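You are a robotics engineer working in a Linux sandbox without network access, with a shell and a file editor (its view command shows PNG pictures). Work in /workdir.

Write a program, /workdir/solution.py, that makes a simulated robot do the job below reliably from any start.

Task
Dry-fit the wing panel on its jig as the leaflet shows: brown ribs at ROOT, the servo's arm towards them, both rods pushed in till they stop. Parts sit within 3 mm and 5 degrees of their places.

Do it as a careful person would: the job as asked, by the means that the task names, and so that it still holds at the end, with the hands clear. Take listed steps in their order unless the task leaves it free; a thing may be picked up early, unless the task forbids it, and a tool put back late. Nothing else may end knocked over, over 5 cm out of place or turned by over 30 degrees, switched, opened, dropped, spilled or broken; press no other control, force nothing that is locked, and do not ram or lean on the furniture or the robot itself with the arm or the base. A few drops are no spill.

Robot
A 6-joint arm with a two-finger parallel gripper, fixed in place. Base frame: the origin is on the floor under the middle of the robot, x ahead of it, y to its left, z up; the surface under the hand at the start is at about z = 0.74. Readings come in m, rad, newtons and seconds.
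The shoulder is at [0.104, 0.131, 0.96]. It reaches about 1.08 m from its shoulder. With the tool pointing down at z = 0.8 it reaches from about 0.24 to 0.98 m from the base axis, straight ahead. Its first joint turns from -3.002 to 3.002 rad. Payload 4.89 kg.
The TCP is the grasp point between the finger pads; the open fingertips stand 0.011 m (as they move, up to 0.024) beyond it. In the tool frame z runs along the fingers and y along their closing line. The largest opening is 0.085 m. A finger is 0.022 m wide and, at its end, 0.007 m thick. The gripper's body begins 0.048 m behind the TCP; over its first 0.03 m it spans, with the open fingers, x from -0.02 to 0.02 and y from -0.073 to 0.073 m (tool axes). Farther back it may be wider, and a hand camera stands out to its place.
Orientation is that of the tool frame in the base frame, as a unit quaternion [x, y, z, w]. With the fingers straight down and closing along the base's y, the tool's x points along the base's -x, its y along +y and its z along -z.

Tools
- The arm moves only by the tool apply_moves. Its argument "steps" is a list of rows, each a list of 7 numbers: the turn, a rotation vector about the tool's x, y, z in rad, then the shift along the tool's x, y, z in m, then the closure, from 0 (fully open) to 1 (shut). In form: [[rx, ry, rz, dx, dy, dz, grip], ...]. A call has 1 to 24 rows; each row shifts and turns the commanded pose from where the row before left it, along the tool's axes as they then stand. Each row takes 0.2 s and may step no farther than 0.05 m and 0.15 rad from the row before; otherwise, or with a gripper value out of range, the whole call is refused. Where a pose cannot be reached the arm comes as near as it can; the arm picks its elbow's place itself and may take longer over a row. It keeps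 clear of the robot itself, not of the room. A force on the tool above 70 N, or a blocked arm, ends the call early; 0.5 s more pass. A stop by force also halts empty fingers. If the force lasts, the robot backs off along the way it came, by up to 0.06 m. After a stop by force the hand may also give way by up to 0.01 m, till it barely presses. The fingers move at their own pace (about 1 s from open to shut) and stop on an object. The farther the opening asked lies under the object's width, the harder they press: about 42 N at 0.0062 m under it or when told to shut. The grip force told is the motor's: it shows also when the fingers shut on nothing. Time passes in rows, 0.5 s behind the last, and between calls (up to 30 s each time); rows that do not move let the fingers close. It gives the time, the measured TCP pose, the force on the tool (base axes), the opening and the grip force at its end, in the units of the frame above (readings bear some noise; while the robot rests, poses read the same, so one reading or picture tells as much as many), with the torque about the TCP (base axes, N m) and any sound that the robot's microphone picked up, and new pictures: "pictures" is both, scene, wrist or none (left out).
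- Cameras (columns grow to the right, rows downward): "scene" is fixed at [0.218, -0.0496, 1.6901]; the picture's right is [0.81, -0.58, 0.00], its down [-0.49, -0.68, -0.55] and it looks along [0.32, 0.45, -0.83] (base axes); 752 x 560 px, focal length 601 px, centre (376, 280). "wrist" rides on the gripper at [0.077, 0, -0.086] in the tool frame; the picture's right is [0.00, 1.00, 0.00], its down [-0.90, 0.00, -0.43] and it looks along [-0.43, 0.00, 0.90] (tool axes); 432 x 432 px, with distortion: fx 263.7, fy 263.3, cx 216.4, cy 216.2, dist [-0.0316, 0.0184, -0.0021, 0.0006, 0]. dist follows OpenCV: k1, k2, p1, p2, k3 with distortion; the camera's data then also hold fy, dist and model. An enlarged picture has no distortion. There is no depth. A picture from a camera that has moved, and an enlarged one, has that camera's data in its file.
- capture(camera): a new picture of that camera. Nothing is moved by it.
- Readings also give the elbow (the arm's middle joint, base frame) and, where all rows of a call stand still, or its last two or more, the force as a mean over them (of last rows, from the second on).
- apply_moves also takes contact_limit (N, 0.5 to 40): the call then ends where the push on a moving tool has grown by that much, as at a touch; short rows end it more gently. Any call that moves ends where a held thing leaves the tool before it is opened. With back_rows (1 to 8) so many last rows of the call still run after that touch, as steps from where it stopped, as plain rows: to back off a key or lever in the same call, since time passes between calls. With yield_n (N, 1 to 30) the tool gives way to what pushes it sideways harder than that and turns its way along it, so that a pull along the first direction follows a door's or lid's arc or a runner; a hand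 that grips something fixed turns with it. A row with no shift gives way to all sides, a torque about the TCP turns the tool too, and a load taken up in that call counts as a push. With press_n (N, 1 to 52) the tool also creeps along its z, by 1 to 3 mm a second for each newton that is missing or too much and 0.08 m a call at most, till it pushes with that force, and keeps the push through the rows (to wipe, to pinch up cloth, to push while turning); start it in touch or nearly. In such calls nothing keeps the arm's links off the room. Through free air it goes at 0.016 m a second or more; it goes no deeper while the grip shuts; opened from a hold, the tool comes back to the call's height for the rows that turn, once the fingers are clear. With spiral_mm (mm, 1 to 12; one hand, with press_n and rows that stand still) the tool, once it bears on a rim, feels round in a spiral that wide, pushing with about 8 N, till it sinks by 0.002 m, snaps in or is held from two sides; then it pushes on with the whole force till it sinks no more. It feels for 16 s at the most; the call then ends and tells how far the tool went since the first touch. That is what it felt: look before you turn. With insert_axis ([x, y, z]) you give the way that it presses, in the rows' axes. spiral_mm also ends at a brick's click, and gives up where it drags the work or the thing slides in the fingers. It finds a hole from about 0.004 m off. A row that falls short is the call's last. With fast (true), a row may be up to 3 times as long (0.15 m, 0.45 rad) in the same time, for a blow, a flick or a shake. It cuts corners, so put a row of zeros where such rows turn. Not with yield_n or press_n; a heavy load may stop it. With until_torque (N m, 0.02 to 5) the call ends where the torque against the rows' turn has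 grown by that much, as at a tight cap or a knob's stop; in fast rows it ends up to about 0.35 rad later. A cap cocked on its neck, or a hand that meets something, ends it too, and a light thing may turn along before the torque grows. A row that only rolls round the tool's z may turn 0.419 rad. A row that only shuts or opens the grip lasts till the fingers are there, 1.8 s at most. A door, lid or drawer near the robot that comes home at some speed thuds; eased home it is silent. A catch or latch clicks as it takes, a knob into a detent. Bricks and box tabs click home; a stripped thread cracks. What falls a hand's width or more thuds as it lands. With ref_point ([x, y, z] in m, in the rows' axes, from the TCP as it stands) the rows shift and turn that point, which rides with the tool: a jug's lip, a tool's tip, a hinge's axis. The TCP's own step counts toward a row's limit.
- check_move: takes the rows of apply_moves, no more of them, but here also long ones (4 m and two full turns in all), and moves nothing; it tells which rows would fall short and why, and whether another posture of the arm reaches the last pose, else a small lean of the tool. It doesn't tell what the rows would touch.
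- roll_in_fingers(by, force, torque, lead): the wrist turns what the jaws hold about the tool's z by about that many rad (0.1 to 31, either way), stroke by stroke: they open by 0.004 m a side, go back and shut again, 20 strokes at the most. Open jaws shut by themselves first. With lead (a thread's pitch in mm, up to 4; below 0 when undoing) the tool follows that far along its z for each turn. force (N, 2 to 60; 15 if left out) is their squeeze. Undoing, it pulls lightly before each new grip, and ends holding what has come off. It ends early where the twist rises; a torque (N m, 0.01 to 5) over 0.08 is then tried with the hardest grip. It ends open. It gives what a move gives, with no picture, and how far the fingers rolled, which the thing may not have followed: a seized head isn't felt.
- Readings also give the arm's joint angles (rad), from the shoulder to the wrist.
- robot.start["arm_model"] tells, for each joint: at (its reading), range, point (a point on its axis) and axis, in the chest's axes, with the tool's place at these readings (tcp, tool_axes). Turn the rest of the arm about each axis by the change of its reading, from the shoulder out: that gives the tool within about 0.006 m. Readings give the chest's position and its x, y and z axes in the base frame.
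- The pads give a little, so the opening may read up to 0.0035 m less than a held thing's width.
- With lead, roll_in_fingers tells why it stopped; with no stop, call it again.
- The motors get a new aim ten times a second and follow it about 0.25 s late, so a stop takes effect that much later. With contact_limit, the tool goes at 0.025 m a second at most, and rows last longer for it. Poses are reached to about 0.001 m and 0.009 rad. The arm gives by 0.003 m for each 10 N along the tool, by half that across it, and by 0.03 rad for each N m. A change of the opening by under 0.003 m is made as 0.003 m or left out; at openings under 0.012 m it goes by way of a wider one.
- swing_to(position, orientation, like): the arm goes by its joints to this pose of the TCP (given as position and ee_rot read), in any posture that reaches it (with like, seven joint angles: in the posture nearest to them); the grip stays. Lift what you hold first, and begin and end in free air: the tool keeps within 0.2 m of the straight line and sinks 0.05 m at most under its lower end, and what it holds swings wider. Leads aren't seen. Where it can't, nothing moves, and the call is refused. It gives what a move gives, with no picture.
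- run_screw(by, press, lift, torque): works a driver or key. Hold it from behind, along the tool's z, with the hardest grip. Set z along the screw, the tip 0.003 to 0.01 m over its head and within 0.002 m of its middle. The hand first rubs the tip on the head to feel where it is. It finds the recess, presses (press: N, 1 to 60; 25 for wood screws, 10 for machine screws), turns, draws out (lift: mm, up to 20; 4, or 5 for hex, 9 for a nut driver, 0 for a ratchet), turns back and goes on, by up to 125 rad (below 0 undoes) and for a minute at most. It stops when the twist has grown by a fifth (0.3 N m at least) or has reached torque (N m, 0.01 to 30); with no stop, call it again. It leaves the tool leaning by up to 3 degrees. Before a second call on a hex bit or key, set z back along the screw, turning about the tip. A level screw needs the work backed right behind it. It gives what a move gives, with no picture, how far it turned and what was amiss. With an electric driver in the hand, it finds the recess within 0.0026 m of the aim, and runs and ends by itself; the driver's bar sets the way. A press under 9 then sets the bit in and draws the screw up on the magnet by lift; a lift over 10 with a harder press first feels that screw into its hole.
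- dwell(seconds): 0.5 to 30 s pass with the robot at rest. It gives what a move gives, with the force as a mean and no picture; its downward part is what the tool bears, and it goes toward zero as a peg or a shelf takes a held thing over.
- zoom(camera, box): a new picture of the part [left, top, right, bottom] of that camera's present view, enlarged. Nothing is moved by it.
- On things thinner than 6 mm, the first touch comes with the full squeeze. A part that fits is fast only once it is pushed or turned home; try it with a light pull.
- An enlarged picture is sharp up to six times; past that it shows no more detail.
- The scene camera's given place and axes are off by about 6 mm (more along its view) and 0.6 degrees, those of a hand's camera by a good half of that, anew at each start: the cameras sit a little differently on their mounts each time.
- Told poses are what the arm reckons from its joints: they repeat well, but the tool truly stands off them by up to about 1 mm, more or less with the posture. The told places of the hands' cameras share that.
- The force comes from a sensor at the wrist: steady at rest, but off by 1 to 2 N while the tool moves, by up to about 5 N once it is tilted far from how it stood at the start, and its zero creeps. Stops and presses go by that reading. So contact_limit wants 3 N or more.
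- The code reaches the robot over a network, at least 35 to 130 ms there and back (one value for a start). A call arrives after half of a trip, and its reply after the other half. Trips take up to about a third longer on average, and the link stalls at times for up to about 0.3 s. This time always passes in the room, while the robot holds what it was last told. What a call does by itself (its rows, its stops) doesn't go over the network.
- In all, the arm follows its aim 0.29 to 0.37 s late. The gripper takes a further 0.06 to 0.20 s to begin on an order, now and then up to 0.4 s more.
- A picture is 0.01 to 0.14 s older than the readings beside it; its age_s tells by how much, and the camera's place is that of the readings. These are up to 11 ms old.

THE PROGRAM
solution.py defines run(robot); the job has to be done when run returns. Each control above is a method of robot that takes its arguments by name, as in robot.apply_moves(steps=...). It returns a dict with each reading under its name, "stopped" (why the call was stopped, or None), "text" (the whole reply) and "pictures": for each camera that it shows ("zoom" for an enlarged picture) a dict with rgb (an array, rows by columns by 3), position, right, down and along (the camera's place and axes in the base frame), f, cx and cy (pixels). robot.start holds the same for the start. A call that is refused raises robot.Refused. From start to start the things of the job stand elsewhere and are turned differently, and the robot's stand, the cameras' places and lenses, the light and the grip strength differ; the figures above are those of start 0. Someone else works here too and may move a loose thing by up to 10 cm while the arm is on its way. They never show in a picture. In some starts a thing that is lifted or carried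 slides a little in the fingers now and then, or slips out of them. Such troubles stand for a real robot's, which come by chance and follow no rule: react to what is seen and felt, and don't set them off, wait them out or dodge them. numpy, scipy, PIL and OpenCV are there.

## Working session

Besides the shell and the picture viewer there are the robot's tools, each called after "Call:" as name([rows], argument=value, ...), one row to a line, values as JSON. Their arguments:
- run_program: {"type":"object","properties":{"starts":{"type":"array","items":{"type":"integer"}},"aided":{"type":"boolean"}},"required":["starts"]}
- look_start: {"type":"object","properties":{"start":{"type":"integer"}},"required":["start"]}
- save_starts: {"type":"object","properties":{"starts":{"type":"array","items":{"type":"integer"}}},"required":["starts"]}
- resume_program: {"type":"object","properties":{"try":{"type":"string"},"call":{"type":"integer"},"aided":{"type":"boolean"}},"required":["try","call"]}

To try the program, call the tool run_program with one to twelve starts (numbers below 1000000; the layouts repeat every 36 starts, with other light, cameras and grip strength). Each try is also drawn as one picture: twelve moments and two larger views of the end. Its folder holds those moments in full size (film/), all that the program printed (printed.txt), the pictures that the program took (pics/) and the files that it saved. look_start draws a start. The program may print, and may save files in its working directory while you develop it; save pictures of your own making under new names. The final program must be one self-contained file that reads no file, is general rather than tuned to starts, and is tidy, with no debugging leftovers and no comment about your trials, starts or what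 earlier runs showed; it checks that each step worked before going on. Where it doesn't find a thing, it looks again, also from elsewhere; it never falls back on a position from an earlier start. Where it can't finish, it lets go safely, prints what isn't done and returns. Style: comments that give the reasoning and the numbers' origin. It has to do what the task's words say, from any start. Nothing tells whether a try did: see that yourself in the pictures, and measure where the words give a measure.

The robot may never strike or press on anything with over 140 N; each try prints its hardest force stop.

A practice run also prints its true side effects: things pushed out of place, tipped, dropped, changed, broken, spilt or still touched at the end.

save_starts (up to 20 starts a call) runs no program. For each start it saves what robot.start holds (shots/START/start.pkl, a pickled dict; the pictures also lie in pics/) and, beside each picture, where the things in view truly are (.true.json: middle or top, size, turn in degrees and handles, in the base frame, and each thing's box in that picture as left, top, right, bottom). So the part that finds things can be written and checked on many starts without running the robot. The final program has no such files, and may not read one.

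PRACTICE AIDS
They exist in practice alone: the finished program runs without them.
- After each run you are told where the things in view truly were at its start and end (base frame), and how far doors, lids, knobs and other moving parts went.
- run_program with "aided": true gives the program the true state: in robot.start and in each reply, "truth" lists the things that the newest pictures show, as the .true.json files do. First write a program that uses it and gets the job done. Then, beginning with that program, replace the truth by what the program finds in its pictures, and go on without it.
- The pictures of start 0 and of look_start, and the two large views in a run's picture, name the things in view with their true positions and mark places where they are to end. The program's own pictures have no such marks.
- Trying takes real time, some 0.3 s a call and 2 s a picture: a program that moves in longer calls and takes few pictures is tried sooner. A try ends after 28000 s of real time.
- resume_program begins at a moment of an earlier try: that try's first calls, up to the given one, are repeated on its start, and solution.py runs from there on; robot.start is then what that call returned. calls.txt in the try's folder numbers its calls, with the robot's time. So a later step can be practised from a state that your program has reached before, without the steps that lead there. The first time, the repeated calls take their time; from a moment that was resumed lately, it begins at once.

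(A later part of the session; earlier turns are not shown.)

Call:
run_program(starts=[73,75,79,80,82,83,84,85,86,87,88,89], aided=true)

```text
start 73: the program ran to its end; ended at 1468 s after 908 calls; force stops 0; side effects: none; picture: runs/062_start73/film.png
truly, at the start (base frame, m): tip plate middle [0.619, 0.422, 0.766], turned -90.0 degrees; pale rib middle [0.619, 0.567, 0.762], turned -90.0 degrees; pale rib middle [0.619, 0.538, 0.762], turned -90.0 degrees; pale rib middle [0.619, 0.48, 0.762], turned -90.0 degrees; pale rib middle [0.619, 0.451, 0.762], turned -90.0 degrees; pale rib middle [0.619, 0.364, 0.762], turned -90.0 degrees; root rib middle [0.619, 0.509, 0.762], turned -90.0 degrees; root rib middle [0.619, 0.393, 0.762], turned -90.0 degrees; slotted spar middle [0.603, -0.072, 0.747], turned 2.0 degrees; slotted spar middle [0.694, -0.133, 0.759], turned 0.0 degrees; leading edge strip middle [0.694, -0.164, 0.76], turned 0.0 degrees; trailing edge strip middle [0.694, -0.195, 0.758], turned 0.0 degrees; top spar middle [0.694, -0.226, 0.755], turned 0.0 degrees; top spar middle [0.613, -0.304, 0.743], turned 161.0 degrees; wing joiner rod middle [0.767, 0.025, 0.764], turned -90.0 degrees; locating rod middle [0.801, 0.025, 0.763], turned -90.0 degrees
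truly, at the end (base frame, m): tip plate middle [0.625, 0.285, 0.776], turned -90.0 degrees; pale rib middle [0.625, 0.24, 0.772], turned -90.0 degrees; pale rib middle [0.625, 0.196, 0.772], turned -90.0 degrees; pale rib middle [0.625, 0.152, 0.772], turned -90.0 degrees; pale rib middle [0.625, 0.108, 0.772], turned -90.0 degrees; pale rib middle [0.625, 0.065, 0.772], turned -90.0 degrees; root rib middle [0.625, 0.021, 0.772], turned -90.0 degrees; root rib middle [0.625, -0.023, 0.772], turned -89.0 degrees; slotted spar middle [0.593, 0.131, 0.765], turned 90.0 degrees; slotted spar middle [0.653, 0.131, 0.765], turned 90.0 degrees; leading edge strip middle [0.548, 0.131, 0.766], turned -90.0 degrees; trailing edge strip middle [0.703, 0.131, 0.764], turned -90.0 degrees; top spar middle [0.593, 0.125, 0.782], turned -90.0 degrees; top spar middle [0.653, 0.125, 0.777], turned -90.0 degrees; wing joiner rod middle [0.607, -0.002, 0.77], turned -90.0 degrees; locating rod middle [0.67, -0.002, 0.767], turned -90.0 degrees
Trying again: the brown rib is not between the fingers.
Trying again: the pale rib is not between the fingers.
Trying again: the fingers shut on nothing at the pale rib.
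Trying again: the pale rib has turned between the fingers.
The wing panel is dry-fitted.

start 75: the program ran to its end; ended at 1159 s after 739 calls; force stops 0; side effects: none; picture: runs/062_start75/film.png
truly, at the start (base frame, m): tip plate middle [0.569, 0.721, 0.766], turned -90.0 degrees; pale rib middle [0.569, 0.866, 0.762], turned -90.0 degrees; pale rib middle [0.569, 0.837, 0.762], turned -90.0 degrees; pale rib middle [0.569, 0.779, 0.762], turned -90.0 degrees; pale rib middle [0.569, 0.75, 0.762], turned -90.0 degrees; pale rib middle [0.569, 0.663, 0.762], turned -90.0 degrees; root rib middle [0.569, 0.808, 0.762], turned -90.0 degrees; root rib middle [0.569, 0.692, 0.762], turned -90.0 degrees; slotted spar middle [0.603, 0.217, 0.755], turned -174.0 degrees; slotted spar middle [0.644, 0.167, 0.759], turned 0.0 degrees; leading edge strip middle [0.644, 0.136, 0.76], turned 0.0 degrees; trailing edge strip middle [0.644, 0.105, 0.758], turned 0.0 degrees; top spar middle [0.644, 0.074, 0.755], turned 0.0 degrees; top spar middle [0.491, -0.011, 0.743], turned -168.0 degrees; wing joiner rod middle [0.717, 0.325, 0.764], turned -90.0 degrees; locating rod middle [0.751, 0.325, 0.763], turned -90.0 degrees
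truly, at the end (base frame, m): tip plate middle [0.576, 0.584, 0.776], turned -90.0 degrees; pale rib middle [0.576, 0.54, 0.772], turned -90.0 degrees; pale rib middle [0.576, 0.496, 0.772], turned -90.0 degrees; pale rib middle [0.576, 0.452, 0.772], turned -90.0 degrees; pale rib middle [0.576, 0.408, 0.772], turned -90.0 degrees; pale rib middle [0.576, 0.364, 0.772], turned -90.0 degrees; root rib middle [0.576, 0.321, 0.772], turned -90.0 degrees; root rib middle [0.576, 0.276, 0.772], turned -90.0 degrees; slotted spar middle [0.543, 0.43, 0.765], turned -90.0 degrees; slotted spar middle [0.603, 0.43, 0.765], turned 90.0 degrees; leading edge strip middle [0.498, 0.43, 0.766], turned -90.0 degrees; trailing edge strip middle [0.653, 0.43, 0.764], turned -90.0 degrees; top spar middle [0.543, 0.425, 0.782], turned -90.0 degrees; top spar middle [0.603, 0.426, 0.777], turned -90.0 degrees; wing joiner rod middle [0.557, 0.297, 0.77], turned -90.0 degrees; locating rod middle [0.621, 0.298, 0.767], turned -90.0 degrees
The wing panel is dry-fitted.

start 79: the program ran to its end; ended at 1389 s after 881 calls; force stops 0; side effects: none; picture: runs/062_start79/film.png
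truly, at the start (base frame, m): tip plate middle [0.569, 0.621, 0.766], turned -90.0 degrees; pale rib middle [0.569, 0.766, 0.762], turned -90.0 degrees; pale rib middle [0.569, 0.737, 0.762], turned -90.0 degrees; pale rib middle [0.569, 0.679, 0.762], turned -90.0 degrees; pale rib middle [0.569, 0.65, 0.762], turned -90.0 degrees; pale rib middle [0.569, 0.563, 0.762], turned -90.0 degrees; root rib middle [0.569, 0.708, 0.762], turned -90.0 degrees; root rib middle [0.569, 0.592, 0.762], turned -90.0 degrees; slotted spar middle [0.583, 0.119, 0.756], turned 2.0 degrees; slotted spar middle [0.589, -0.111, 0.747], turned -12.0 degrees; leading edge strip middle [0.644, 0.036, 0.76], turned 0.0 degrees; trailing edge strip middle [0.644, 0.005, 0.758], turned 0.0 degrees; top spar middle [0.644, -0.026, 0.755], turned 0.0 degrees; top spar middle [0.644, -0.057, 0.755], turned 0.0 degrees; wing joiner rod middle [0.717, 0.225, 0.764], turned -90.0 degrees; locating rod middle [0.751, 0.225, 0.763], turned -90.0 degrees
truly, at the end (base frame, m): tip plate middle [0.575, 0.485, 0.776], turned -90.0 degrees; pale rib middle [0.575, 0.44, 0.772], turned -90.0 degrees; pale rib middle [0.576, 0.396, 0.772], turned -90.0 degrees; pale rib middle [0.576, 0.352, 0.772], turned -90.0 degrees; pale rib middle [0.576, 0.308, 0.772], turned -90.0 degrees; pale rib middle [0.576, 0.265, 0.772], turned -90.0 degrees; root rib middle [0.576, 0.22, 0.772], turned -90.0 degrees; root rib middle [0.576, 0.176, 0.772], turned -90.0 degrees; slotted spar middle [0.543, 0.33, 0.765], turned 90.0 degrees; slotted spar middle [0.603, 0.33, 0.765], turned 90.0 degrees; leading edge strip middle [0.498, 0.33, 0.766], turned -90.0 degrees; trailing edge strip middle [0.653, 0.33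, 0.764], turned -90.0 degrees; top spar middle [0.543, 0.325, 0.782], turned -90.0 degrees; top spar middle [0.603, 0.325, 0.777], turned -90.0 degrees; wing joiner rod middle [0.558, 0.197, 0.77], turned 91.0 degrees; locating rod middle [0.621, 0.198, 0.767], turned 90.0 degrees
Trying again: the pale rib is not between the fingers.
Trying again: the tip plate is not between the fingers.
The wing panel is dry-fitted.

start 80: the program ran to its end; ended at 1386 s after 850 calls; force stops 0; side effects: none; picture: runs/062_start80/film.png
truly, at the start (base frame, m): tip plate middle [0.569, 0.622, 0.766], turned -90.0 degrees; pale rib middle [0.569, 0.767, 0.762], turned -90.0 degrees; pale rib middle [0.569, 0.738, 0.762], turned -90.0 degrees; pale rib middle [0.569, 0.68, 0.762], turned -90.0 degrees; pale rib middle [0.569, 0.651, 0.762], turned -90.0 degrees; pale rib middle [0.569, 0.564, 0.762], turned -90.0 degrees; root rib middle [0.569, 0.709, 0.762], turned -90.0 degrees; root rib middle [0.569, 0.593, 0.762], turned -90.0 degrees; slotted spar middle [0.798, 0.109, 0.758], turned -7.0 degrees; slotted spar middle [0.644, 0.067, 0.759], turned 0.0 degrees; leading edge strip middle [0.644, 0.036, 0.76], turned 0.0 degrees; trailing edge strip middle [0.644, 0.005, 0.758], turned 0.0 degrees; top spar middle [0.571, -0.054, 0.752], turned -177.0 degrees; top spar middle [0.569, -0.095, 0.743], turned -4.0 degrees; wing joiner rod middle [0.717, 0.225, 0.764], turned -90.0 degrees; locating rod middle [0.751, 0.225, 0.763], turned -90.0 degrees
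truly, at the end (base frame, m): tip plate middle [0.576, 0.484, 0.776], turned -90.0 degrees; pale rib middle [0.576, 0.44, 0.772], turned -90.0 degrees; pale rib middle [0.576, 0.396, 0.772], turned -90.0 degrees; pale rib middle [0.576, 0.352, 0.772], turned -90.0 degrees; pale rib middle [0.576, 0.308, 0.772], turned -90.0 degrees; pale rib middle [0.576, 0.265, 0.772], turned -90.0 degrees; root rib middle [0.576, 0.221, 0.772], turned -90.0 degrees; root rib middle [0.576, 0.177, 0.772], turned -90.0 degrees; slotted spar middle [0.603, 0.331, 0.765], turned 90.0 degrees; slotted spar middle [0.543, 0.331, 0.765], turned 90.0 degrees; leading edge strip middle [0.498, 0.33, 0.766], turned -90.0 degrees; trailing edge strip middle [0.653, 0.331, 0.764], turned -90.0 degrees; top spar middle [0.543, 0.325, 0.782], turned 90.0 degrees; top spar middle [0.603, 0.326, 0.777], turned 90.0 degrees; wing joiner rod middle [0.557, 0.198, 0.77], turned 90.0 degrees; locating rod middle [0.62, 0.198, 0.767], turned 90.0 degrees
Trying again: the slotted spar is not between the fingers.
Trying again: the top spar is not between the fingers.
The wing panel is dry-fitted.

start 82: the program ran to its end; ended at 1172 s after 699 calls; force stops 0; side effects: none; picture: runs/062_start82/film.png
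truly, at the start (base frame, m): tip plate middle [0.569, 0.671, 0.766], turned -90.0 degrees; pale rib middle [0.569, 0.816, 0.762], turned -90.0 degrees; pale rib middle [0.569, 0.787, 0.762], turned -90.0 degrees; pale rib middle [0.569, 0.729, 0.762], turned -90.0 degrees; pale rib middle [0.569, 0.7, 0.762], turned -90.0 degrees; pale rib middle [0.569, 0.613, 0.762], turned -90.0 degrees; root rib middle [0.569, 0.758, 0.762], turned -90.0 degrees; root rib middle [0.569, 0.642, 0.762], turned -90.0 degrees; slotted spar middle [0.659, 0.134, 0.759], turned 1.0 degrees; slotted spar middle [0.724, 0.175, 0.747], turned 0.0 degrees; leading edge strip middle [0.644, 0.086, 0.76], turned 0.0 degrees; trailing edge strip middle [0.644, 0.055, 0.758], turned 0.0 degrees; top spar middle [0.643, 0.011, 0.755], turned -1.0 degrees; top spar middle [0.596, -0.067, 0.743], turned -1.0 degrees; wing joiner rod middle [0.717, 0.275, 0.764], turned -90.0 degrees; locating rod middle [0.751, 0.275, 0.763], turned -90.0 degrees
truly, at the end (base frame, m): tip plate middle [0.576, 0.534, 0.776], turned -90.0 degrees; pale rib middle [0.576, 0.49, 0.772], turned -90.0 degrees; pale rib middle [0.576, 0.446, 0.772], turned -90.0 degrees; pale rib middle [0.576, 0.402, 0.772], turned -90.0 degrees; pale rib middle [0.576, 0.358, 0.772], turned -90.0 degrees; pale rib middle [0.576, 0.315, 0.772], turned -90.0 degrees; root rib middle [0.575, 0.27, 0.772], turned -90.0 degrees; root rib middle [0.575, 0.227, 0.772], turned -90.0 degrees; slotted spar middle [0.603, 0.38, 0.765], turned 90.0 degrees; slotted spar middle [0.543, 0.38, 0.765], turned 90.0 degrees; leading edge strip middle [0.498, 0.38, 0.766], turned -90.0 degrees; trailing edge strip middle [0.653, 0.38, 0.764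], turned -90.0 degrees; top spar middle [0.543, 0.376, 0.782], turned 90.0 degrees; top spar middle [0.603, 0.376, 0.777], turned 90.0 degrees; wing joiner rod middle [0.557, 0.247, 0.77], turned -89.0 degrees; locating rod middle [0.62, 0.248, 0.767], turned 90.0 degrees
Trying again: the leading edge strip is not between the fingers.
The wing panel is dry-fitted.

start 83: the program ran to its end; ended at 1261 s after 772 calls; force stops 0; side effects: none; picture: runs/062_start83/film.png
truly, at the start (base frame, m): tip plate middle [0.569, 0.672, 0.766], turned -90.0 degrees; pale rib middle [0.569, 0.788, 0.762], turned -90.0 degrees; pale rib middle [0.569, 0.73, 0.762], turned -90.0 degrees; pale rib middle [0.569, 0.701, 0.762], turned -90.0 degrees; pale rib middle [0.569, 0.614, 0.762], turned -90.0 degrees; root rib middle [0.569, 0.759, 0.762], turned -90.0 degrees; root rib middle [0.569, 0.643, 0.762], turned -90.0 degrees; slotted spar middle [0.653, 0.182, 0.747], turned 1.0 degrees; slotted spar middle [0.644, 0.125, 0.759], turned -3.0 degrees; leading edge strip middle [0.644, 0.086, 0.76], turned 0.0 degrees; trailing edge strip middle [0.644, 0.055, 0.758], turned 0.0 degrees; top spar middle [0.725, -0.079, 0.743], turned 175.0 degrees; top spar middle [0.647, -0.011, 0.755], turned 9.0 degrees; wing joiner rod middle [0.717, 0.275, 0.764], turned -90.0 degrees; locating rod middle [0.751, 0.275, 0.763], turned -90.0 degrees; servo mount middle [0.739, 0.45, 0.758], turned -90.0 degrees
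truly, at the end (base frame, m): tip plate middle [0.576, 0.534, 0.776], turned -90.0 degrees; pale rib middle [0.576, 0.491, 0.772], turned -90.0 degrees; pale rib middle [0.576, 0.446, 0.772], turned -90.0 degrees; pale rib middle [0.576, 0.402, 0.772], turned -90.0 degrees; pale rib middle [0.575, 0.358, 0.772], turned -90.0 degrees; pale rib middle [0.575, 0.315, 0.772], turned -90.0 degrees; root rib middle [0.575, 0.271, 0.772], turned -89.0 degrees; root rib middle [0.575, 0.227, 0.772], turned -90.0 degrees; slotted spar middle [0.543, 0.381, 0.765], turned 90.0 degrees; slotted spar middle [0.603, 0.381, 0.765], turned 90.0 degrees; leading edge strip middle [0.498, 0.38, 0.766], turned -90.0 degrees; trailing edge strip middle [0.652, 0.381, 0.764], turned -90.0 degrees; top spar middle [0.603, 0.376, 0.777], turned -90.0 degrees; top spar middle [0.543, 0.376, 0.782], turned -90.0 degrees; wing joiner rod middle [0.556, 0.247, 0.77], turned -90.0 degrees; locating rod middle [0.619, 0.248, 0.767], turned 90.0 degrees
Trying again: the top spar is not between the fingers.
The wing panel is dry-fitted.

start 84: the program ran to its end; ended at 1217 s after 760 calls; force stops 0; side effects: none; picture: runs/062_start84/film.png
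truly, at the start (base frame, m): tip plate middle [0.569, 0.672, 0.766], turned -90.0 degrees; pale rib middle [0.569, 0.817, 0.762], turned -90.0 degrees; pale rib middle [0.569, 0.788, 0.762], turned -90.0 degrees; pale rib middle [0.569, 0.73, 0.762], turned -90.0 degrees; pale rib middle [0.569, 0.701, 0.762], turned -90.0 degrees; pale rib middle [0.569, 0.614, 0.762], turned -90.0 degrees; root rib middle [0.569, 0.759, 0.762], turned -90.0 degrees; root rib middle [0.569, 0.643, 0.762], turned -90.0 degrees; slotted spar middle [0.646, 0.176, 0.747], turned 1.0 degrees; slotted spar middle [0.654, 0.135, 0.759], turned -2.0 degrees; leading edge strip middle [0.644, 0.086, 0.76], turned 0.0 degrees; trailing edge strip middle [0.644, 0.055, 0.758], turned 0.0 degrees; top spar middle [0.673, -0.077, 0.743], turned 9.0 degrees; top spar middle [0.643, -0.007, 0.755], turned -5.0 degrees; wing joiner rod middle [0.717, 0.275, 0.764], turned -90.0 degrees; locating rod middle [0.751, 0.275, 0.763], turned -90.0 degrees
truly, at the end (base frame, m): tip plate middle [0.576, 0.534, 0.776], turned -90.0 degrees; pale rib middle [0.575, 0.49, 0.772], turned -90.0 degrees; pale rib middle [0.575, 0.446, 0.772], turned -90.0 degrees; pale rib middle [0.575, 0.402, 0.772], turned -90.0 degrees; pale rib middle [0.575, 0.358, 0.772], turned -90.0 degrees; pale rib middle [0.575, 0.315, 0.772], turned -90.0 degrees; root rib middle [0.575, 0.271, 0.772], turned -90.0 degrees; root rib middle [0.575, 0.227, 0.772], turned -90.0 degrees; slotted spar middle [0.543, 0.381, 0.765], turned 90.0 degrees; slotted spar middle [0.603, 0.381, 0.765], turned 90.0 degrees; leading edge strip middle [0.498, 0.381, 0.766], turned -90.0 degrees; trailing edge strip middle [0.653, 0.381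, 0.764], turned -90.0 degrees; top spar middle [0.603, 0.376, 0.777], turned -90.0 degrees; top spar middle [0.543, 0.376, 0.782], turned 90.0 degrees; wing joiner rod middle [0.556, 0.247, 0.77], turned -90.0 degrees; locating rod middle [0.619, 0.248, 0.767], turned 90.0 degrees
Trying again: the top spar is not between the fingers.
The wing panel is dry-fitted.

start 85: the program ran to its end; ended at 1912 s after 1073 calls; force stops 0; side effects: none; picture: runs/062_start85/film.png
truly, at the start (base frame, m): tip plate middle [0.569, 0.672, 0.766], turned -90.0 degrees; pale rib middle [0.569, 0.817, 0.762], turned -90.0 degrees; pale rib middle [0.569, 0.788, 0.762], turned -90.0 degrees; pale rib middle [0.569, 0.73, 0.762], turned -90.0 degrees; pale rib middle [0.569, 0.701, 0.762], turned -90.0 degrees; pale rib middle [0.569, 0.614, 0.762], turned -90.0 degrees; root rib middle [0.569, 0.759, 0.762], turned -90.0 degrees; root rib middle [0.569, 0.643, 0.762], turned -90.0 degrees; slotted spar middle [0.652, 0.161, 0.759], turned 1.0 degrees; slotted spar middle [0.637, 0.137, 0.759], turned 1.0 degrees; leading edge strip middle [0.644, 0.086, 0.76], turned 0.0 degrees; trailing edge strip middle [0.644, 0.055, 0.758], turned 0.0 degrees; top spar middle [0.644, 0.024, 0.755], turned 0.0 degrees; top spar middle [0.649, -0.04, 0.743], turned 177.0 degrees; wing joiner rod middle [0.717, 0.275, 0.764], turned -90.0 degrees; locating rod middle [0.751, 0.275, 0.763], turned -90.0 degrees
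truly, at the end (base frame, m): tip plate middle [0.575, 0.534, 0.776], turned -90.0 degrees; pale rib middle [0.575, 0.49, 0.772], turned -90.0 degrees; pale rib middle [0.575, 0.446, 0.772], turned -90.0 degrees; pale rib middle [0.575, 0.402, 0.772], turned -90.0 degrees; pale rib middle [0.576, 0.358, 0.772], turned -90.0 degrees; pale rib middle [0.576, 0.315, 0.772], turned -90.0 degrees; root rib middle [0.576, 0.271, 0.772], turned -90.0 degrees; root rib middle [0.576, 0.227, 0.772], turned -90.0 degrees; slotted spar middle [0.543, 0.381, 0.765], turned 90.0 degrees; slotted spar middle [0.603, 0.381, 0.765], turned 90.0 degrees; leading edge strip middle [0.498, 0.381, 0.766], turned -90.0 degrees; trailing edge strip middle [0.653, 0.381, 0.764], turned -90.0 degrees; top spar middle [0.543, 0.375, 0.782], turned -90.0 degrees; top spar middle [0.603, 0.376, 0.777], turned -90.0 degrees; wing joiner rod middle [0.557, 0.248, 0.77], turned 90.0 degrees; locating rod middle [0.62, 0.248, 0.767], turned 90.0 degrees
Trying again: the servo is not between the fingers.
Trying again: the pale rib is not between the fingers.
Trying again: the tip plate will not go into its place.
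The wing panel is dry-fitted.

start 86: the program ran to its end; ended at 2046 s after 1189 calls; force stops 0; side effects: none; picture: runs/062_start86/film.png
truly, at the start (base frame, m): tip plate middle [0.619, 0.671, 0.766], turned -90.0 degrees; pale rib middle [0.619, 0.816, 0.762], turned -90.0 degrees; pale rib middle [0.619, 0.787, 0.762], turned -90.0 degrees; pale rib middle [0.619, 0.729, 0.762], turned -90.0 degrees; pale rib middle [0.619, 0.7, 0.762], turned -90.0 degrees; pale rib middle [0.619, 0.613, 0.762], turned -90.0 degrees; root rib middle [0.619, 0.758, 0.762], turned -90.0 degrees; root rib middle [0.619, 0.642, 0.762], turned -90.0 degrees; slotted spar middle [0.694, 0.148, 0.759], turned 0.0 degrees; slotted spar middle [0.694, 0.117, 0.759], turned 0.0 degrees; leading edge strip middle [0.694, 0.086, 0.76], turned 0.0 degrees; trailing edge strip middle [0.694, 0.055, 0.758], turned 0.0 degrees; top spar middle [0.673, -0.07, 0.743], turned 170.0 degrees; top spar middle [0.694, 0.018, 0.755], turned -3.0 degrees; wing joiner rod middle [0.767, 0.275, 0.764], turned -90.0 degrees; locating rod middle [0.801, 0.275, 0.763], turned -90.0 degrees
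truly, at the end (base frame, m): tip plate middle [0.626, 0.534, 0.776], turned -90.0 degrees; pale rib middle [0.626, 0.446, 0.772], turned -90.0 degrees; pale rib middle [0.626, 0.402, 0.772], turned -90.0 degrees; pale rib middle [0.626, 0.358, 0.772], turned -90.0 degrees; pale rib middle [0.626, 0.315, 0.772], turned -90.0 degrees; pale rib middle [0.626, 0.49, 0.772], turned -90.0 degrees; root rib middle [0.626, 0.27, 0.772], turned -90.0 degrees; root rib middle [0.626, 0.226, 0.772], turned -90.0 degrees; slotted spar middle [0.593, 0.38, 0.765], turned 90.0 degrees; slotted spar middle [0.653, 0.38, 0.765], turned 90.0 degrees; leading edge strip middle [0.548, 0.38, 0.766], turned -90.0 degrees; trailing edge strip middle [0.703, 0.38, 0.764], turned -90.0 degrees; top spar middle [0.653, 0.375, 0.777], turned -90.0 degrees; top spar middle [0.593, 0.375, 0.782], turned 90.0 degrees; wing joiner rod middle [0.608, 0.247, 0.77], turned 90.0 degrees; locating rod middle [0.67, 0.248, 0.767], turned 90.0 degrees
Trying again: the pale rib is not between the fingers.
Trying again: the fingers shut on nothing at the pale rib.
Trying again: the pale rib has turned between the fingers.
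The wing panel is dry-fitted.

start 87: the program ran to its end; ended at 1268 s after 821 calls; force stops 0; side effects: none; picture: runs/062_start87/film.png
truly, at the start (base frame, m): tip plate middle [0.569, 0.672, 0.766], turned -90.0 degrees; pale rib middle [0.569, 0.817, 0.762], turned -90.0 degrees; pale rib middle [0.569, 0.788, 0.762], turned -90.0 degrees; pale rib middle [0.569, 0.73, 0.762], turned -90.0 degrees; pale rib middle [0.569, 0.701, 0.762], turned -90.0 degrees; pale rib middle [0.569, 0.614, 0.762], turned -90.0 degrees; root rib middle [0.569, 0.759, 0.762], turned -90.0 degrees; root rib middle [0.569, 0.643, 0.762], turned -90.0 degrees; slotted spar middle [0.644, 0.148, 0.759], turned 0.0 degrees; slotted spar middle [0.644, 0.117, 0.759], turned 0.0 degrees; leading edge strip middle [0.644, 0.086, 0.76], turned 0.0 degrees; trailing edge strip middle [0.644, 0.055, 0.758], turned 0.0 degrees; top spar middle [0.644, 0.024, 0.755], turned 0.0 degrees; top spar middle [0.729, -0.041, 0.752], turned -163.0 degrees; wing joiner rod middle [0.717, 0.275, 0.764], turned -90.0 degrees; locating rod middle [0.751, 0.275, 0.763], turned -90.0 degrees
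truly, at the end (base frame, m): tip plate middle [0.575, 0.534, 0.776], turned -90.0 degrees; pale rib middle [0.575, 0.49, 0.772], turned -90.0 degrees; pale rib middle [0.575, 0.446, 0.772], turned -90.0 degrees; pale rib middle [0.575, 0.402, 0.772], turned -90.0 degrees; pale rib middle [0.575, 0.358, 0.772], turned -90.0 degrees; pale rib middle [0.575, 0.315, 0.772], turned -90.0 degrees; root rib middle [0.575, 0.271, 0.772], turned -90.0 degrees; root rib middle [0.575, 0.227, 0.772], turned -90.0 degrees; slotted spar middle [0.543, 0.381, 0.765], turned 90.0 degrees; slotted spar middle [0.603, 0.381, 0.765], turned 90.0 degrees; leading edge strip middle [0.498, 0.381, 0.766], turned -90.0 degrees; trailing edge strip middle [0.652, 0.381, 0.764], turned -90.0 degrees; top spar middle [0.543, 0.376, 0.782], turned -90.0 degrees; top spar middle [0.603, 0.376, 0.777], turned -90.0 degrees; wing joiner rod middle [0.557, 0.248, 0.77], turned -90.0 degrees; locating rod middle [0.62, 0.248, 0.767], turned 90.0 degrees
Trying again: the trailing edge strip is not between the fingers.
The wing panel is dry-fitted.

start 88: the program ran to its end; ended at 1163 s after 715 calls; force stops 0; side effects: none; picture: runs/062_start88/film.png
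truly, at the start (base frame, m): tip plate middle [0.569, 0.571, 0.766], turned -90.0 degrees; pale rib middle [0.569, 0.716, 0.762], turned -90.0 degrees; pale rib middle [0.569, 0.687, 0.762], turned -90.0 degrees; pale rib middle [0.569, 0.629, 0.762], turned -90.0 degrees; pale rib middle [0.569, 0.6, 0.762], turned -90.0 degrees; pale rib middle [0.569, 0.513, 0.762], turned -90.0 degrees; root rib middle [0.569, 0.658, 0.762], turned -90.0 degrees; root rib middle [0.569, 0.542, 0.762], turned -90.0 degrees; slotted spar middle [0.593, 0.046, 0.755], turned 179.0 degrees; slotted spar middle [0.644, 0.017, 0.759], turned 0.0 degrees; leading edge strip middle [0.644, -0.014, 0.76], turned 0.0 degrees; trailing edge strip middle [0.652, -0.186, 0.746], turned 175.0 degrees; top spar middle [0.644, -0.076, 0.755], turned 0.0 degrees; top spar middle [0.76, -0.12, 0.755], turned -6.0 degrees; wing joiner rod middle [0.717, 0.175, 0.764], turned -90.0 degrees; locating rod middle [0.751, 0.175, 0.763], turned -90.0 degrees
truly, at the end (base frame, m): tip plate middle [0.576, 0.434, 0.776], turned -90.0 degrees; pale rib middle [0.576, 0.39, 0.772], turned -90.0 degrees; pale rib middle [0.575, 0.346, 0.772], turned -90.0 degrees; pale rib middle [0.576, 0.302, 0.772], turned -90.0 degrees; pale rib middle [0.576, 0.258, 0.772], turned -90.0 degrees; pale rib middle [0.575, 0.215, 0.772], turned -90.0 degrees; root rib middle [0.576, 0.171, 0.772], turned -90.0 degrees; root rib middle [0.576, 0.126, 0.772], turned -90.0 degrees; slotted spar middle [0.543, 0.28, 0.765], turned -90.0 degrees; slotted spar middle [0.603, 0.28, 0.765], turned 90.0 degrees; leading edge strip middle [0.498, 0.28, 0.766], turned -90.0 degrees; trailing edge strip middle [0.653, 0.28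, 0.764], turned -90.0 degrees; top spar middle [0.543, 0.275, 0.782], turned -90.0 degrees; top spar middle [0.603, 0.276, 0.777], turned 90.0 degrees; wing joiner rod middle [0.557, 0.147, 0.77], turned 90.0 degrees; locating rod middle [0.62, 0.148, 0.767], turned 90.0 degrees
The wing panel is dry-fitted.

start 89: the program ran to its end; ended at 1271 s after 787 calls; force stops 0; side effects: none; picture: runs/062_start89/film.png
truly, at the start (base frame, m): tip plate middle [0.569, 0.622, 0.766], turned -90.0 degrees; pale rib middle [0.569, 0.767, 0.762], turned -90.0 degrees; pale rib middle [0.569, 0.738, 0.762], turned -90.0 degrees; pale rib middle [0.569, 0.68, 0.762], turned -90.0 degrees; pale rib middle [0.569, 0.651, 0.762], turned -90.0 degrees; pale rib middle [0.569, 0.564, 0.762], turned -90.0 degrees; root rib middle [0.569, 0.709, 0.762], turned -90.0 degrees; root rib middle [0.569, 0.593, 0.762], turned -90.0 degrees; slotted spar middle [0.62, 0.137, 0.742], turned 3.0 degrees; slotted spar middle [0.644, 0.067, 0.759], turned 0.0 degrees; leading edge strip middle [0.644, 0.036, 0.76], turned 0.0 degrees; trailing edge strip middle [0.644, 0.005, 0.758], turned 0.0 degrees; top spar middle [0.644, -0.026, 0.755], turned 0.0 degrees; top spar middle [0.644, -0.057, 0.755], turned 0.0 degrees; wing joiner rod middle [0.717, 0.225, 0.764], turned -90.0 degrees; locating rod middle [0.751, 0.225, 0.763], turned -90.0 degrees
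truly, at the end (base frame, m): tip plate middle [0.575, 0.484, 0.776], turned -90.0 degrees; pale rib middle [0.576, 0.44, 0.772], turned -90.0 degrees; pale rib middle [0.576, 0.396, 0.772], turned -90.0 degrees; pale rib middle [0.576, 0.352, 0.772], turned -90.0 degrees; pale rib middle [0.576, 0.308, 0.772], turned -90.0 degrees; pale rib middle [0.576, 0.265, 0.772], turned -90.0 degrees; root rib middle [0.576, 0.221, 0.772], turned -90.0 degrees; root rib middle [0.576, 0.177, 0.772], turned -90.0 degrees; slotted spar middle [0.603, 0.331, 0.765], turned 90.0 degrees; slotted spar middle [0.543, 0.331, 0.765], turned 90.0 degrees; leading edge strip middle [0.498, 0.331, 0.766], turned -90.0 degrees; trailing edge strip middle [0.653, 0.331, 0.764], turned -90.0 degrees; top spar middle [0.543, 0.325, 0.782], turned -90.0 degrees; top spar middle [0.603, 0.325, 0.777], turned -90.0 degrees; wing joiner rod middle [0.557, 0.198, 0.77], turned 90.0 degrees; locating rod middle [0.62, 0.198, 0.767], turned 90.0 degrees
Trying again: the fingers shut on nothing at the slotted spar.
The wing panel is dry-fitted.
```

```bash
cd /workdir; ls; ls runs | tail -30; grep END runs/062_*/log.txt | cut -c1-400 | head -60; wc -l src/*.py dev/dbg.py
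```

```text
__pycache__
dev
pics
runs
shots
solution.py
src
start0
049_start52
050_start52
051_start52
052_start52
053_start51
054_start72
054_start74
054_start76
054_start77
054_start78
054_start81
055_start74
056_start74
057_start72
058_start72
059_start74
060_start74
061_start74
062_start73
062_start75
062_start79
062_start80
062_start82
062_start83
062_start84
062_start85
062_start86
062_start87
062_start88
062_start89
runs/062_start73/log.txt:END tip plate [ -0.2 154.9  18.4] -90.00 tilt 0
runs/062_start73/log.txt:END pale rib [ -0.2 109.9  14.4] -90.00 tilt 0
runs/062_start73/log.txt:END pale rib [-0.2 65.9 14.4] -90.00 tilt 0
runs/062_start73/log.txt:END pale rib [-0.2 21.9 14.3] -90.00 tilt 0
runs/062_start73/log.txt:END pale rib [ -0.2 -22.1  14.3] -90.00 tilt 0
runs/062_start73/log.txt:END pale rib [ -0.2 -65.1  14.3] -90.00 tilt 0
runs/062_start73/log.txt:END root rib [  -0.2 -109.1   14.2] -90.00 tilt 0
runs/062_start73/log.txt:END root rib [  -0.2 -153.1   14.2] -89.00 tilt 0
runs/062_start73/log.txt:END slotted spar [-32.2   0.9   7.3] 90.00 tilt 0
runs/062_start73/log.txt:END slotted spar [27.8  0.9  7.3] 90.00 tilt 0
runs/062_start73/log.txt:END leading edge strip [-77.2   0.9   8.3] -90.00 tilt 0
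runs/062_start73/log.txt:END trailing edge strip [77.8  0.9  6.3] -90.00 tilt 0
runs/062_start73/log.txt:END top spar [-32.2  -5.1  24.3] -90.00 tilt 0
runs/062_start73/log.txt:END top spar [27.8 -5.1 19.3] -90.00 tilt 0
runs/062_start73/log.txt:END wing joiner rod [ -18.2 -132.1   12.2] -90.00 tilt 9
runs/062_start73/log.txt:END locating rod [  44.8 -132.1    9.2] -90.00 tilt 9
runs/062_start75/log.txt:END tip plate [  1.6 154.   18.5] -90.00 tilt 0
runs/062_start75/log.txt:END pale rib [  1.4 110.   14.5] -90.00 tilt 0
runs/062_start75/log.txt:END pale rib [ 1.2 66.  14.4] -90.00 tilt 0
runs/062_start75/log.txt:END pale rib [ 1.  22.  14.4] -90.00 tilt 0
runs/062_start75/log.txt:END pale rib [  0.7 -22.   14.4] -90.00 tilt 0
runs/062_start75/log.txt:END pale rib [  0.5 -66.   14.3] -90.00 tilt 0
runs/062_start75/log.txt:END root rib [   0.3 -109.    14.3] -90.00 tilt 0
runs/062_start75/log.txt:END root rib [   0.1 -154.    14.3] -90.00 tilt 0
runs/062_start75/log.txt:END slotted spar [-32.2   0.2   7.4] -90.00 tilt 0
runs/062_start75/log.txt:END slotted spar [27.8 -0.2  7.4] 90.00 tilt 0
runs/062_start75/log.txt:END leading edge strip [-77.2   0.4   8.4] -90.00 tilt 0
runs/062_start75/log.txt:END trailing edge strip [77.8 -0.4  6.3] -90.00 tilt 0
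runs/062_start75/log.txt:END top spar [-32.2  -4.9  24.4] -90.00 tilt 0
runs/062_start75/log.txt:END top spar [27.8 -4.2 19.4] -90.00 tilt 0
runs/062_start75/log.txt:END wing joiner rod [ -18.8 -132.9   12.3] -90.00 tilt 9
runs/062_start75/log.txt:END locating rod [  45.2 -132.2    9.3] -90.00 tilt 9
runs/062_start79/log.txt:END tip plate [  1.1 155.7  18.3] -90.00 tilt 0
runs/062_start79/log.txt:END pale rib [  0.8 110.8  14.2] -90.00 tilt 0
runs/062_start79/log.txt:END pale rib [ 1.6 66.7 14.1] -90.00 tilt 0
runs/062_start79/log.txt:END pale rib [ 1.3 22.7 14. ] -90.00 tilt 0
runs/062_start79/log.txt:END pale rib [  1.  -21.2  14. ] -90.00 tilt 0
runs/062_start79/log.txt:END pale rib [  0.8 -64.2  13.9] -90.00 tilt 0
runs/062_start79/log.txt:END root rib [   0.5 -109.2   13.8] -90.00 tilt 0
runs/062_start79/log.txt:END root rib [   0.2 -153.2   13.7] -90.00 tilt 0
runs/062_start79/log.txt:END slotted spar [-31.8   1.    7. ] 90.00 tilt 0
runs/062_start79/log.txt:END slotted spar [28.2  0.6  7. ] 90.00 tilt 0
runs/062_start79/log.txt:END leading edge strip [-76.8   1.2   8. ] -90.00 tilt 0
runs/062_start79/log.txt:END trailing edge strip [78.1  0.3  6. ] -90.00 tilt 0
runs/062_start79/log.txt:END top spar [-31.9  -4.1  24. ] -90.00 tilt 0
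runs/062_start79/log.txt:END top spar [28.1 -4.4 19. ] -90.00 tilt 0
runs/062_start79/log.txt:END wing joiner rod [ -17.7 -132.1   11.7] 91.00 tilt 9
runs/062_start79/log.txt:END locating rod [  45.3 -131.5    8.7] 90.00 tilt 10
runs/062_start80/log.txt:END tip plate [  1.3 153.8  18.3] -90.00 tilt 0
runs/062_start80/log.txt:END pale rib [  1.2 109.8  14.3] -90.00 tilt 0
runs/062_start80/log.txt:END pale rib [ 1.1 65.8 14.3] -90.00 tilt 0
runs/062_start80/log.txt:END pale rib [ 1.  21.8 14.3] -90.00 tilt 0
runs/062_start80/log.txt:END pale rib [  0.9 -22.2  14.3] -90.00 tilt 0
runs/062_start80/log.txt:END pale rib [  0.8 -65.2  14.3] -90.00 tilt 0
runs/062_start80/log.txt:END root rib [   0.7 -109.2   14.3] -90.00 tilt 0
runs/062_start80/log.txt:END root rib [   0.6 -153.2   14.3] -90.00 tilt 0
runs/062_start80/log.txt:END slotted spar [27.9  0.7  7.3] 90.00 tilt 0
runs/062_start80/log.txt:END slotted spar [-32.1   0.8   7.3] 90.00 tilt 0
runs/062_start80/log.txt:END leading edge strip [-77.1  -0.1   8.3] -90.00 tilt 0
runs/062_start80/log.txt:END trailing edge strip [77.9  0.6  6.3] -90.00 tilt 0
    83 src/00_head.py
   197 src/10_shapes.py
   218 src/15_kinds.py
   212 src/20_hand.py
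   195 src/30_fit.py
   212 src/40_search.py
   412 src/50_bench.py
   134 src/60_grip.py
   617 src/70_job.py
    85 dev/dbg.py
  2365 total
```

```bash
cd /workdir; python3 dev/sum.py 062 -q -w200 | head -200
```

```text
## 062_start73 drops 2 
= pale rib 492
  498 (-6 436 4) h0 t0 e.52: !lost ? 
  523 (-8 226 -5) h35 t96 e.58: ! fingers shut on nothing at the pale rib 
  543 (-1 219 -6) h31 t98 e.56: ! pale rib has turned between the fingers 
  565 (-165
## 062_start75 drops 0 
## 062_start79 drops 2 
## 062_start80 drops 2 
## 062_start82 drops 1 
## 062_start83 drops 1 
## 062_start84 drops 1 
## 062_start85 drops 3 
= pale rib 416
  422 (-5 320 4) h0 t0 e.57: !lost ? 
  446 (-5 320 4) h0 t0 e.51: 
  471 (-5 320 3) h0 t0 e.51: !lost ? 
  496 (-8 316 0) h-1 t90 e.61: 
  521 (-8 316 0) h-1 t90 e.59: 
  540 (-165 -1 -16) h88 t90 e
= tip plate 692
  698 (-6 288 8) h179 t1 e.34: SLID -3.56 d4.7 SPIRAL d2.2 
  726 (0 154 25) h0 t0 e.50 m8.5: d7.3 SPIRAL d7.3 d7.3 d6.9 SPIRAL d6.6 d6.5 d6.6 SPIRAL d6.2 d6.3 d6.4 SPIRAL d5.4 d5.5 ! tip plate will 
## 062_start86 drops 3 
= pale rib 334
  339 (-6 234 3) h0 t0 e.57: !lost ? 
  365 (-6 222 -2) h0 t103 e.59: 
  384 (-6 222 -3) h0 t103 e.58: roll 7.67 10.31 ! fingers shut on nothing at the pale rib x x ? 
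  433 (-8 210 7) h-19 t29 e.32 
= pale rib 594
x x x x x x x x x 
  696 (-8 210 7) h-19 t30 e.32 ERR18: roll -9.20 26.32 ! fingers shut on nothing at the pale rib 
  716 (-11 207 -9) h-19 t106 e.58: roll 7.37 11.74 !lost ? 
  743 (-139 -6 -15) h96
## 062_start87 drops 1 
## 062_start88 drops 0 
## 062_start89 drops 0 
= slotted spar 88
  94 (44 -192 -15) h-176 t87 e.61: 
  114 (-164 0 -15) h-89 t87 e.66: ! fingers shut on nothing at the slotted s x ? 
  152 (-262 -11 -15) h-89 t88 e.63: topple None 3.70 
  180 (-165 0 -10) h-89 t0 
```

```bash
cd /workdir; grep END runs/062_*/log.txt | grep -v "tilt 0$" | grep -v " rod " ; echo ---; grep END runs/062_*/log.txt | grep -E "top spar|rod|servo|tray" | sed 's/runs.062_//; s/.log.txt:END//' | awk '{printf "%s\n",$0}' | column -c 200; python3 dev/sum.py 062 -q -w900 | head -120
```

```text
---
## 062_start73 drops 2 
= pale rib 492
  498 (-6 436 4) h0 t0 e.52: !lost ? 
  523 (-8 226 -5) h35 t96 e.58: ! fingers shut on nothing at the pale rib 
  543 (-1 219 -6) h31 t98 e.56: ! pale rib has turned between the fingers 
  565 (-165 2 -6) h89 t171 e.50: 
  605 (-165 2 -5) h89 t171 e.55: roll -3.50 28.00 
  621 (-152 1 -15) h90 t89 e.63: topple None 3.20 
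  649 (-165 0 -4) h-89 t0 e.50: d11.8 SPIRAL d6.5 d6.6 d7.2 SPIRAL d3.7 
  695 (0 109 13) h0 t0 e.48 m0.9:
## 062_start75 drops 0 
## 062_start79 drops 2 
## 062_start80 drops 2 
## 062_start82 drops 1 
## 062_start83 drops 1 
## 062_start84 drops 1 
## 062_start85 drops 3 
= pale rib 416
  422 (-5 320 4) h0 t0 e.57: !lost ? 
  446 (-5 320 4) h0 t0 e.51: 
  471 (-5 320 3) h0 t0 e.51: !lost ? 
  496 (-8 316 0) h-1 t90 e.61: 
  521 (-8 316 0) h-1 t90 e.59: 
  540 (-165 -1 -16) h88 t90 e.72: topple None 3.60 
  567 (-164 3 -3) h90 t0 e.53: d2.2 SPIRAL d-0.6 
  595 (0 -21 14) h0 t0 e.44 m1.0:
= tip plate 692
  698 (-6 288 8) h179 t1 e.34: SLID -3.56 d4.7 SPIRAL d2.2 
  726 (0 154 25) h0 t0 e.50 m8.5: d7.3 SPIRAL d7.3 d7.3 d6.9 SPIRAL d6.6 d6.5 d6.6 SPIRAL d6.2 d6.3 d6.4 SPIRAL d5.4 d5.5 ! tip plate will not go into its place 
  829 (-165 0 0) h-89 t0 e.53: 
  873 (-165 -1 0) h-89 t0 e.53: d9.0 SPIRAL d-0.0 
  903 (0 153 18) h0 t0 e.50 m0.7:
## 062_start86 drops 3 
= pale rib 334
  339 (-6 234 3) h0 t0 e.57: !lost ? 
  365 (-6 222 -2) h0 t103 e.59: 
  384 (-6 222 -3) h0 t103 e.58: roll 7.67 10.31 ! fingers shut on nothing at the pale rib x x ? 
  433 (-8 210 7) h-19 t29 e.32 ERR18: roll -9.14 26.38 ! fingers shut on nothing at the pale rib 
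  449 (-8 210 7) h-19 t30 e.31 ERR18: roll -9.18 26.33 ! fingers shut on nothing at the pale rib 
  464 (-6 320 4) h0 t0 e.57: d0.1 
  494 (0 -66 13) h0 t0 e.50 m0.6:
= pale rib 594
x x x x x x x x x 
  696 (-8 210 7) h-19 t30 e.32 ERR18: roll -9.20 26.32 ! fingers shut on nothing at the pale rib 
  716 (-11 207 -9) h-19 t106 e.58: roll 7.37 11.74 !lost ? 
  743 (-139 -6 -15) h96 t89 e.65: 
  782 (-139 -6 -15) h96 t88 e.67: topple stopped in row 16: the held thing l !lost ? 
  812 (-104 -74 0) h-15 t86 e.23 ERR5: 
  831 (-164 0 -15) h89 t90 e.67: 
  870 (-164 0 -15) h89 t90 e.67: topple stopped in row 16: the arm was bloc ! pale rib has turned between the fingers STOP stopped in row 6: the force on the to x ? 
  908 (-163 9 -4) h90 t0 e.55: 
  947 (-164 9 -4) h90 t0 e.58: d3.7 SPIRAL d3.1 
  981 (0 110 13) h0 t0 e.51 m0.5:
## 062_start87 drops 1 
## 062_start88 drops 0 
## 062_start89 drops 0 
= slotted spar 88
  94 (44 -192 -15) h-176 t87 e.61: 
  114 (-164 0 -15) h-89 t87 e.66: ! fingers shut on nothing at the slotted s x ? 
  152 (-262 -11 -15) h-89 t88 e.63: topple None 3.70 
  180 (-165 0 -10) h-89 t0 e.55: d0.1 
  207 (28 0 6) h-89 t0 e.56 m0.5:bash: column: command not found
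```

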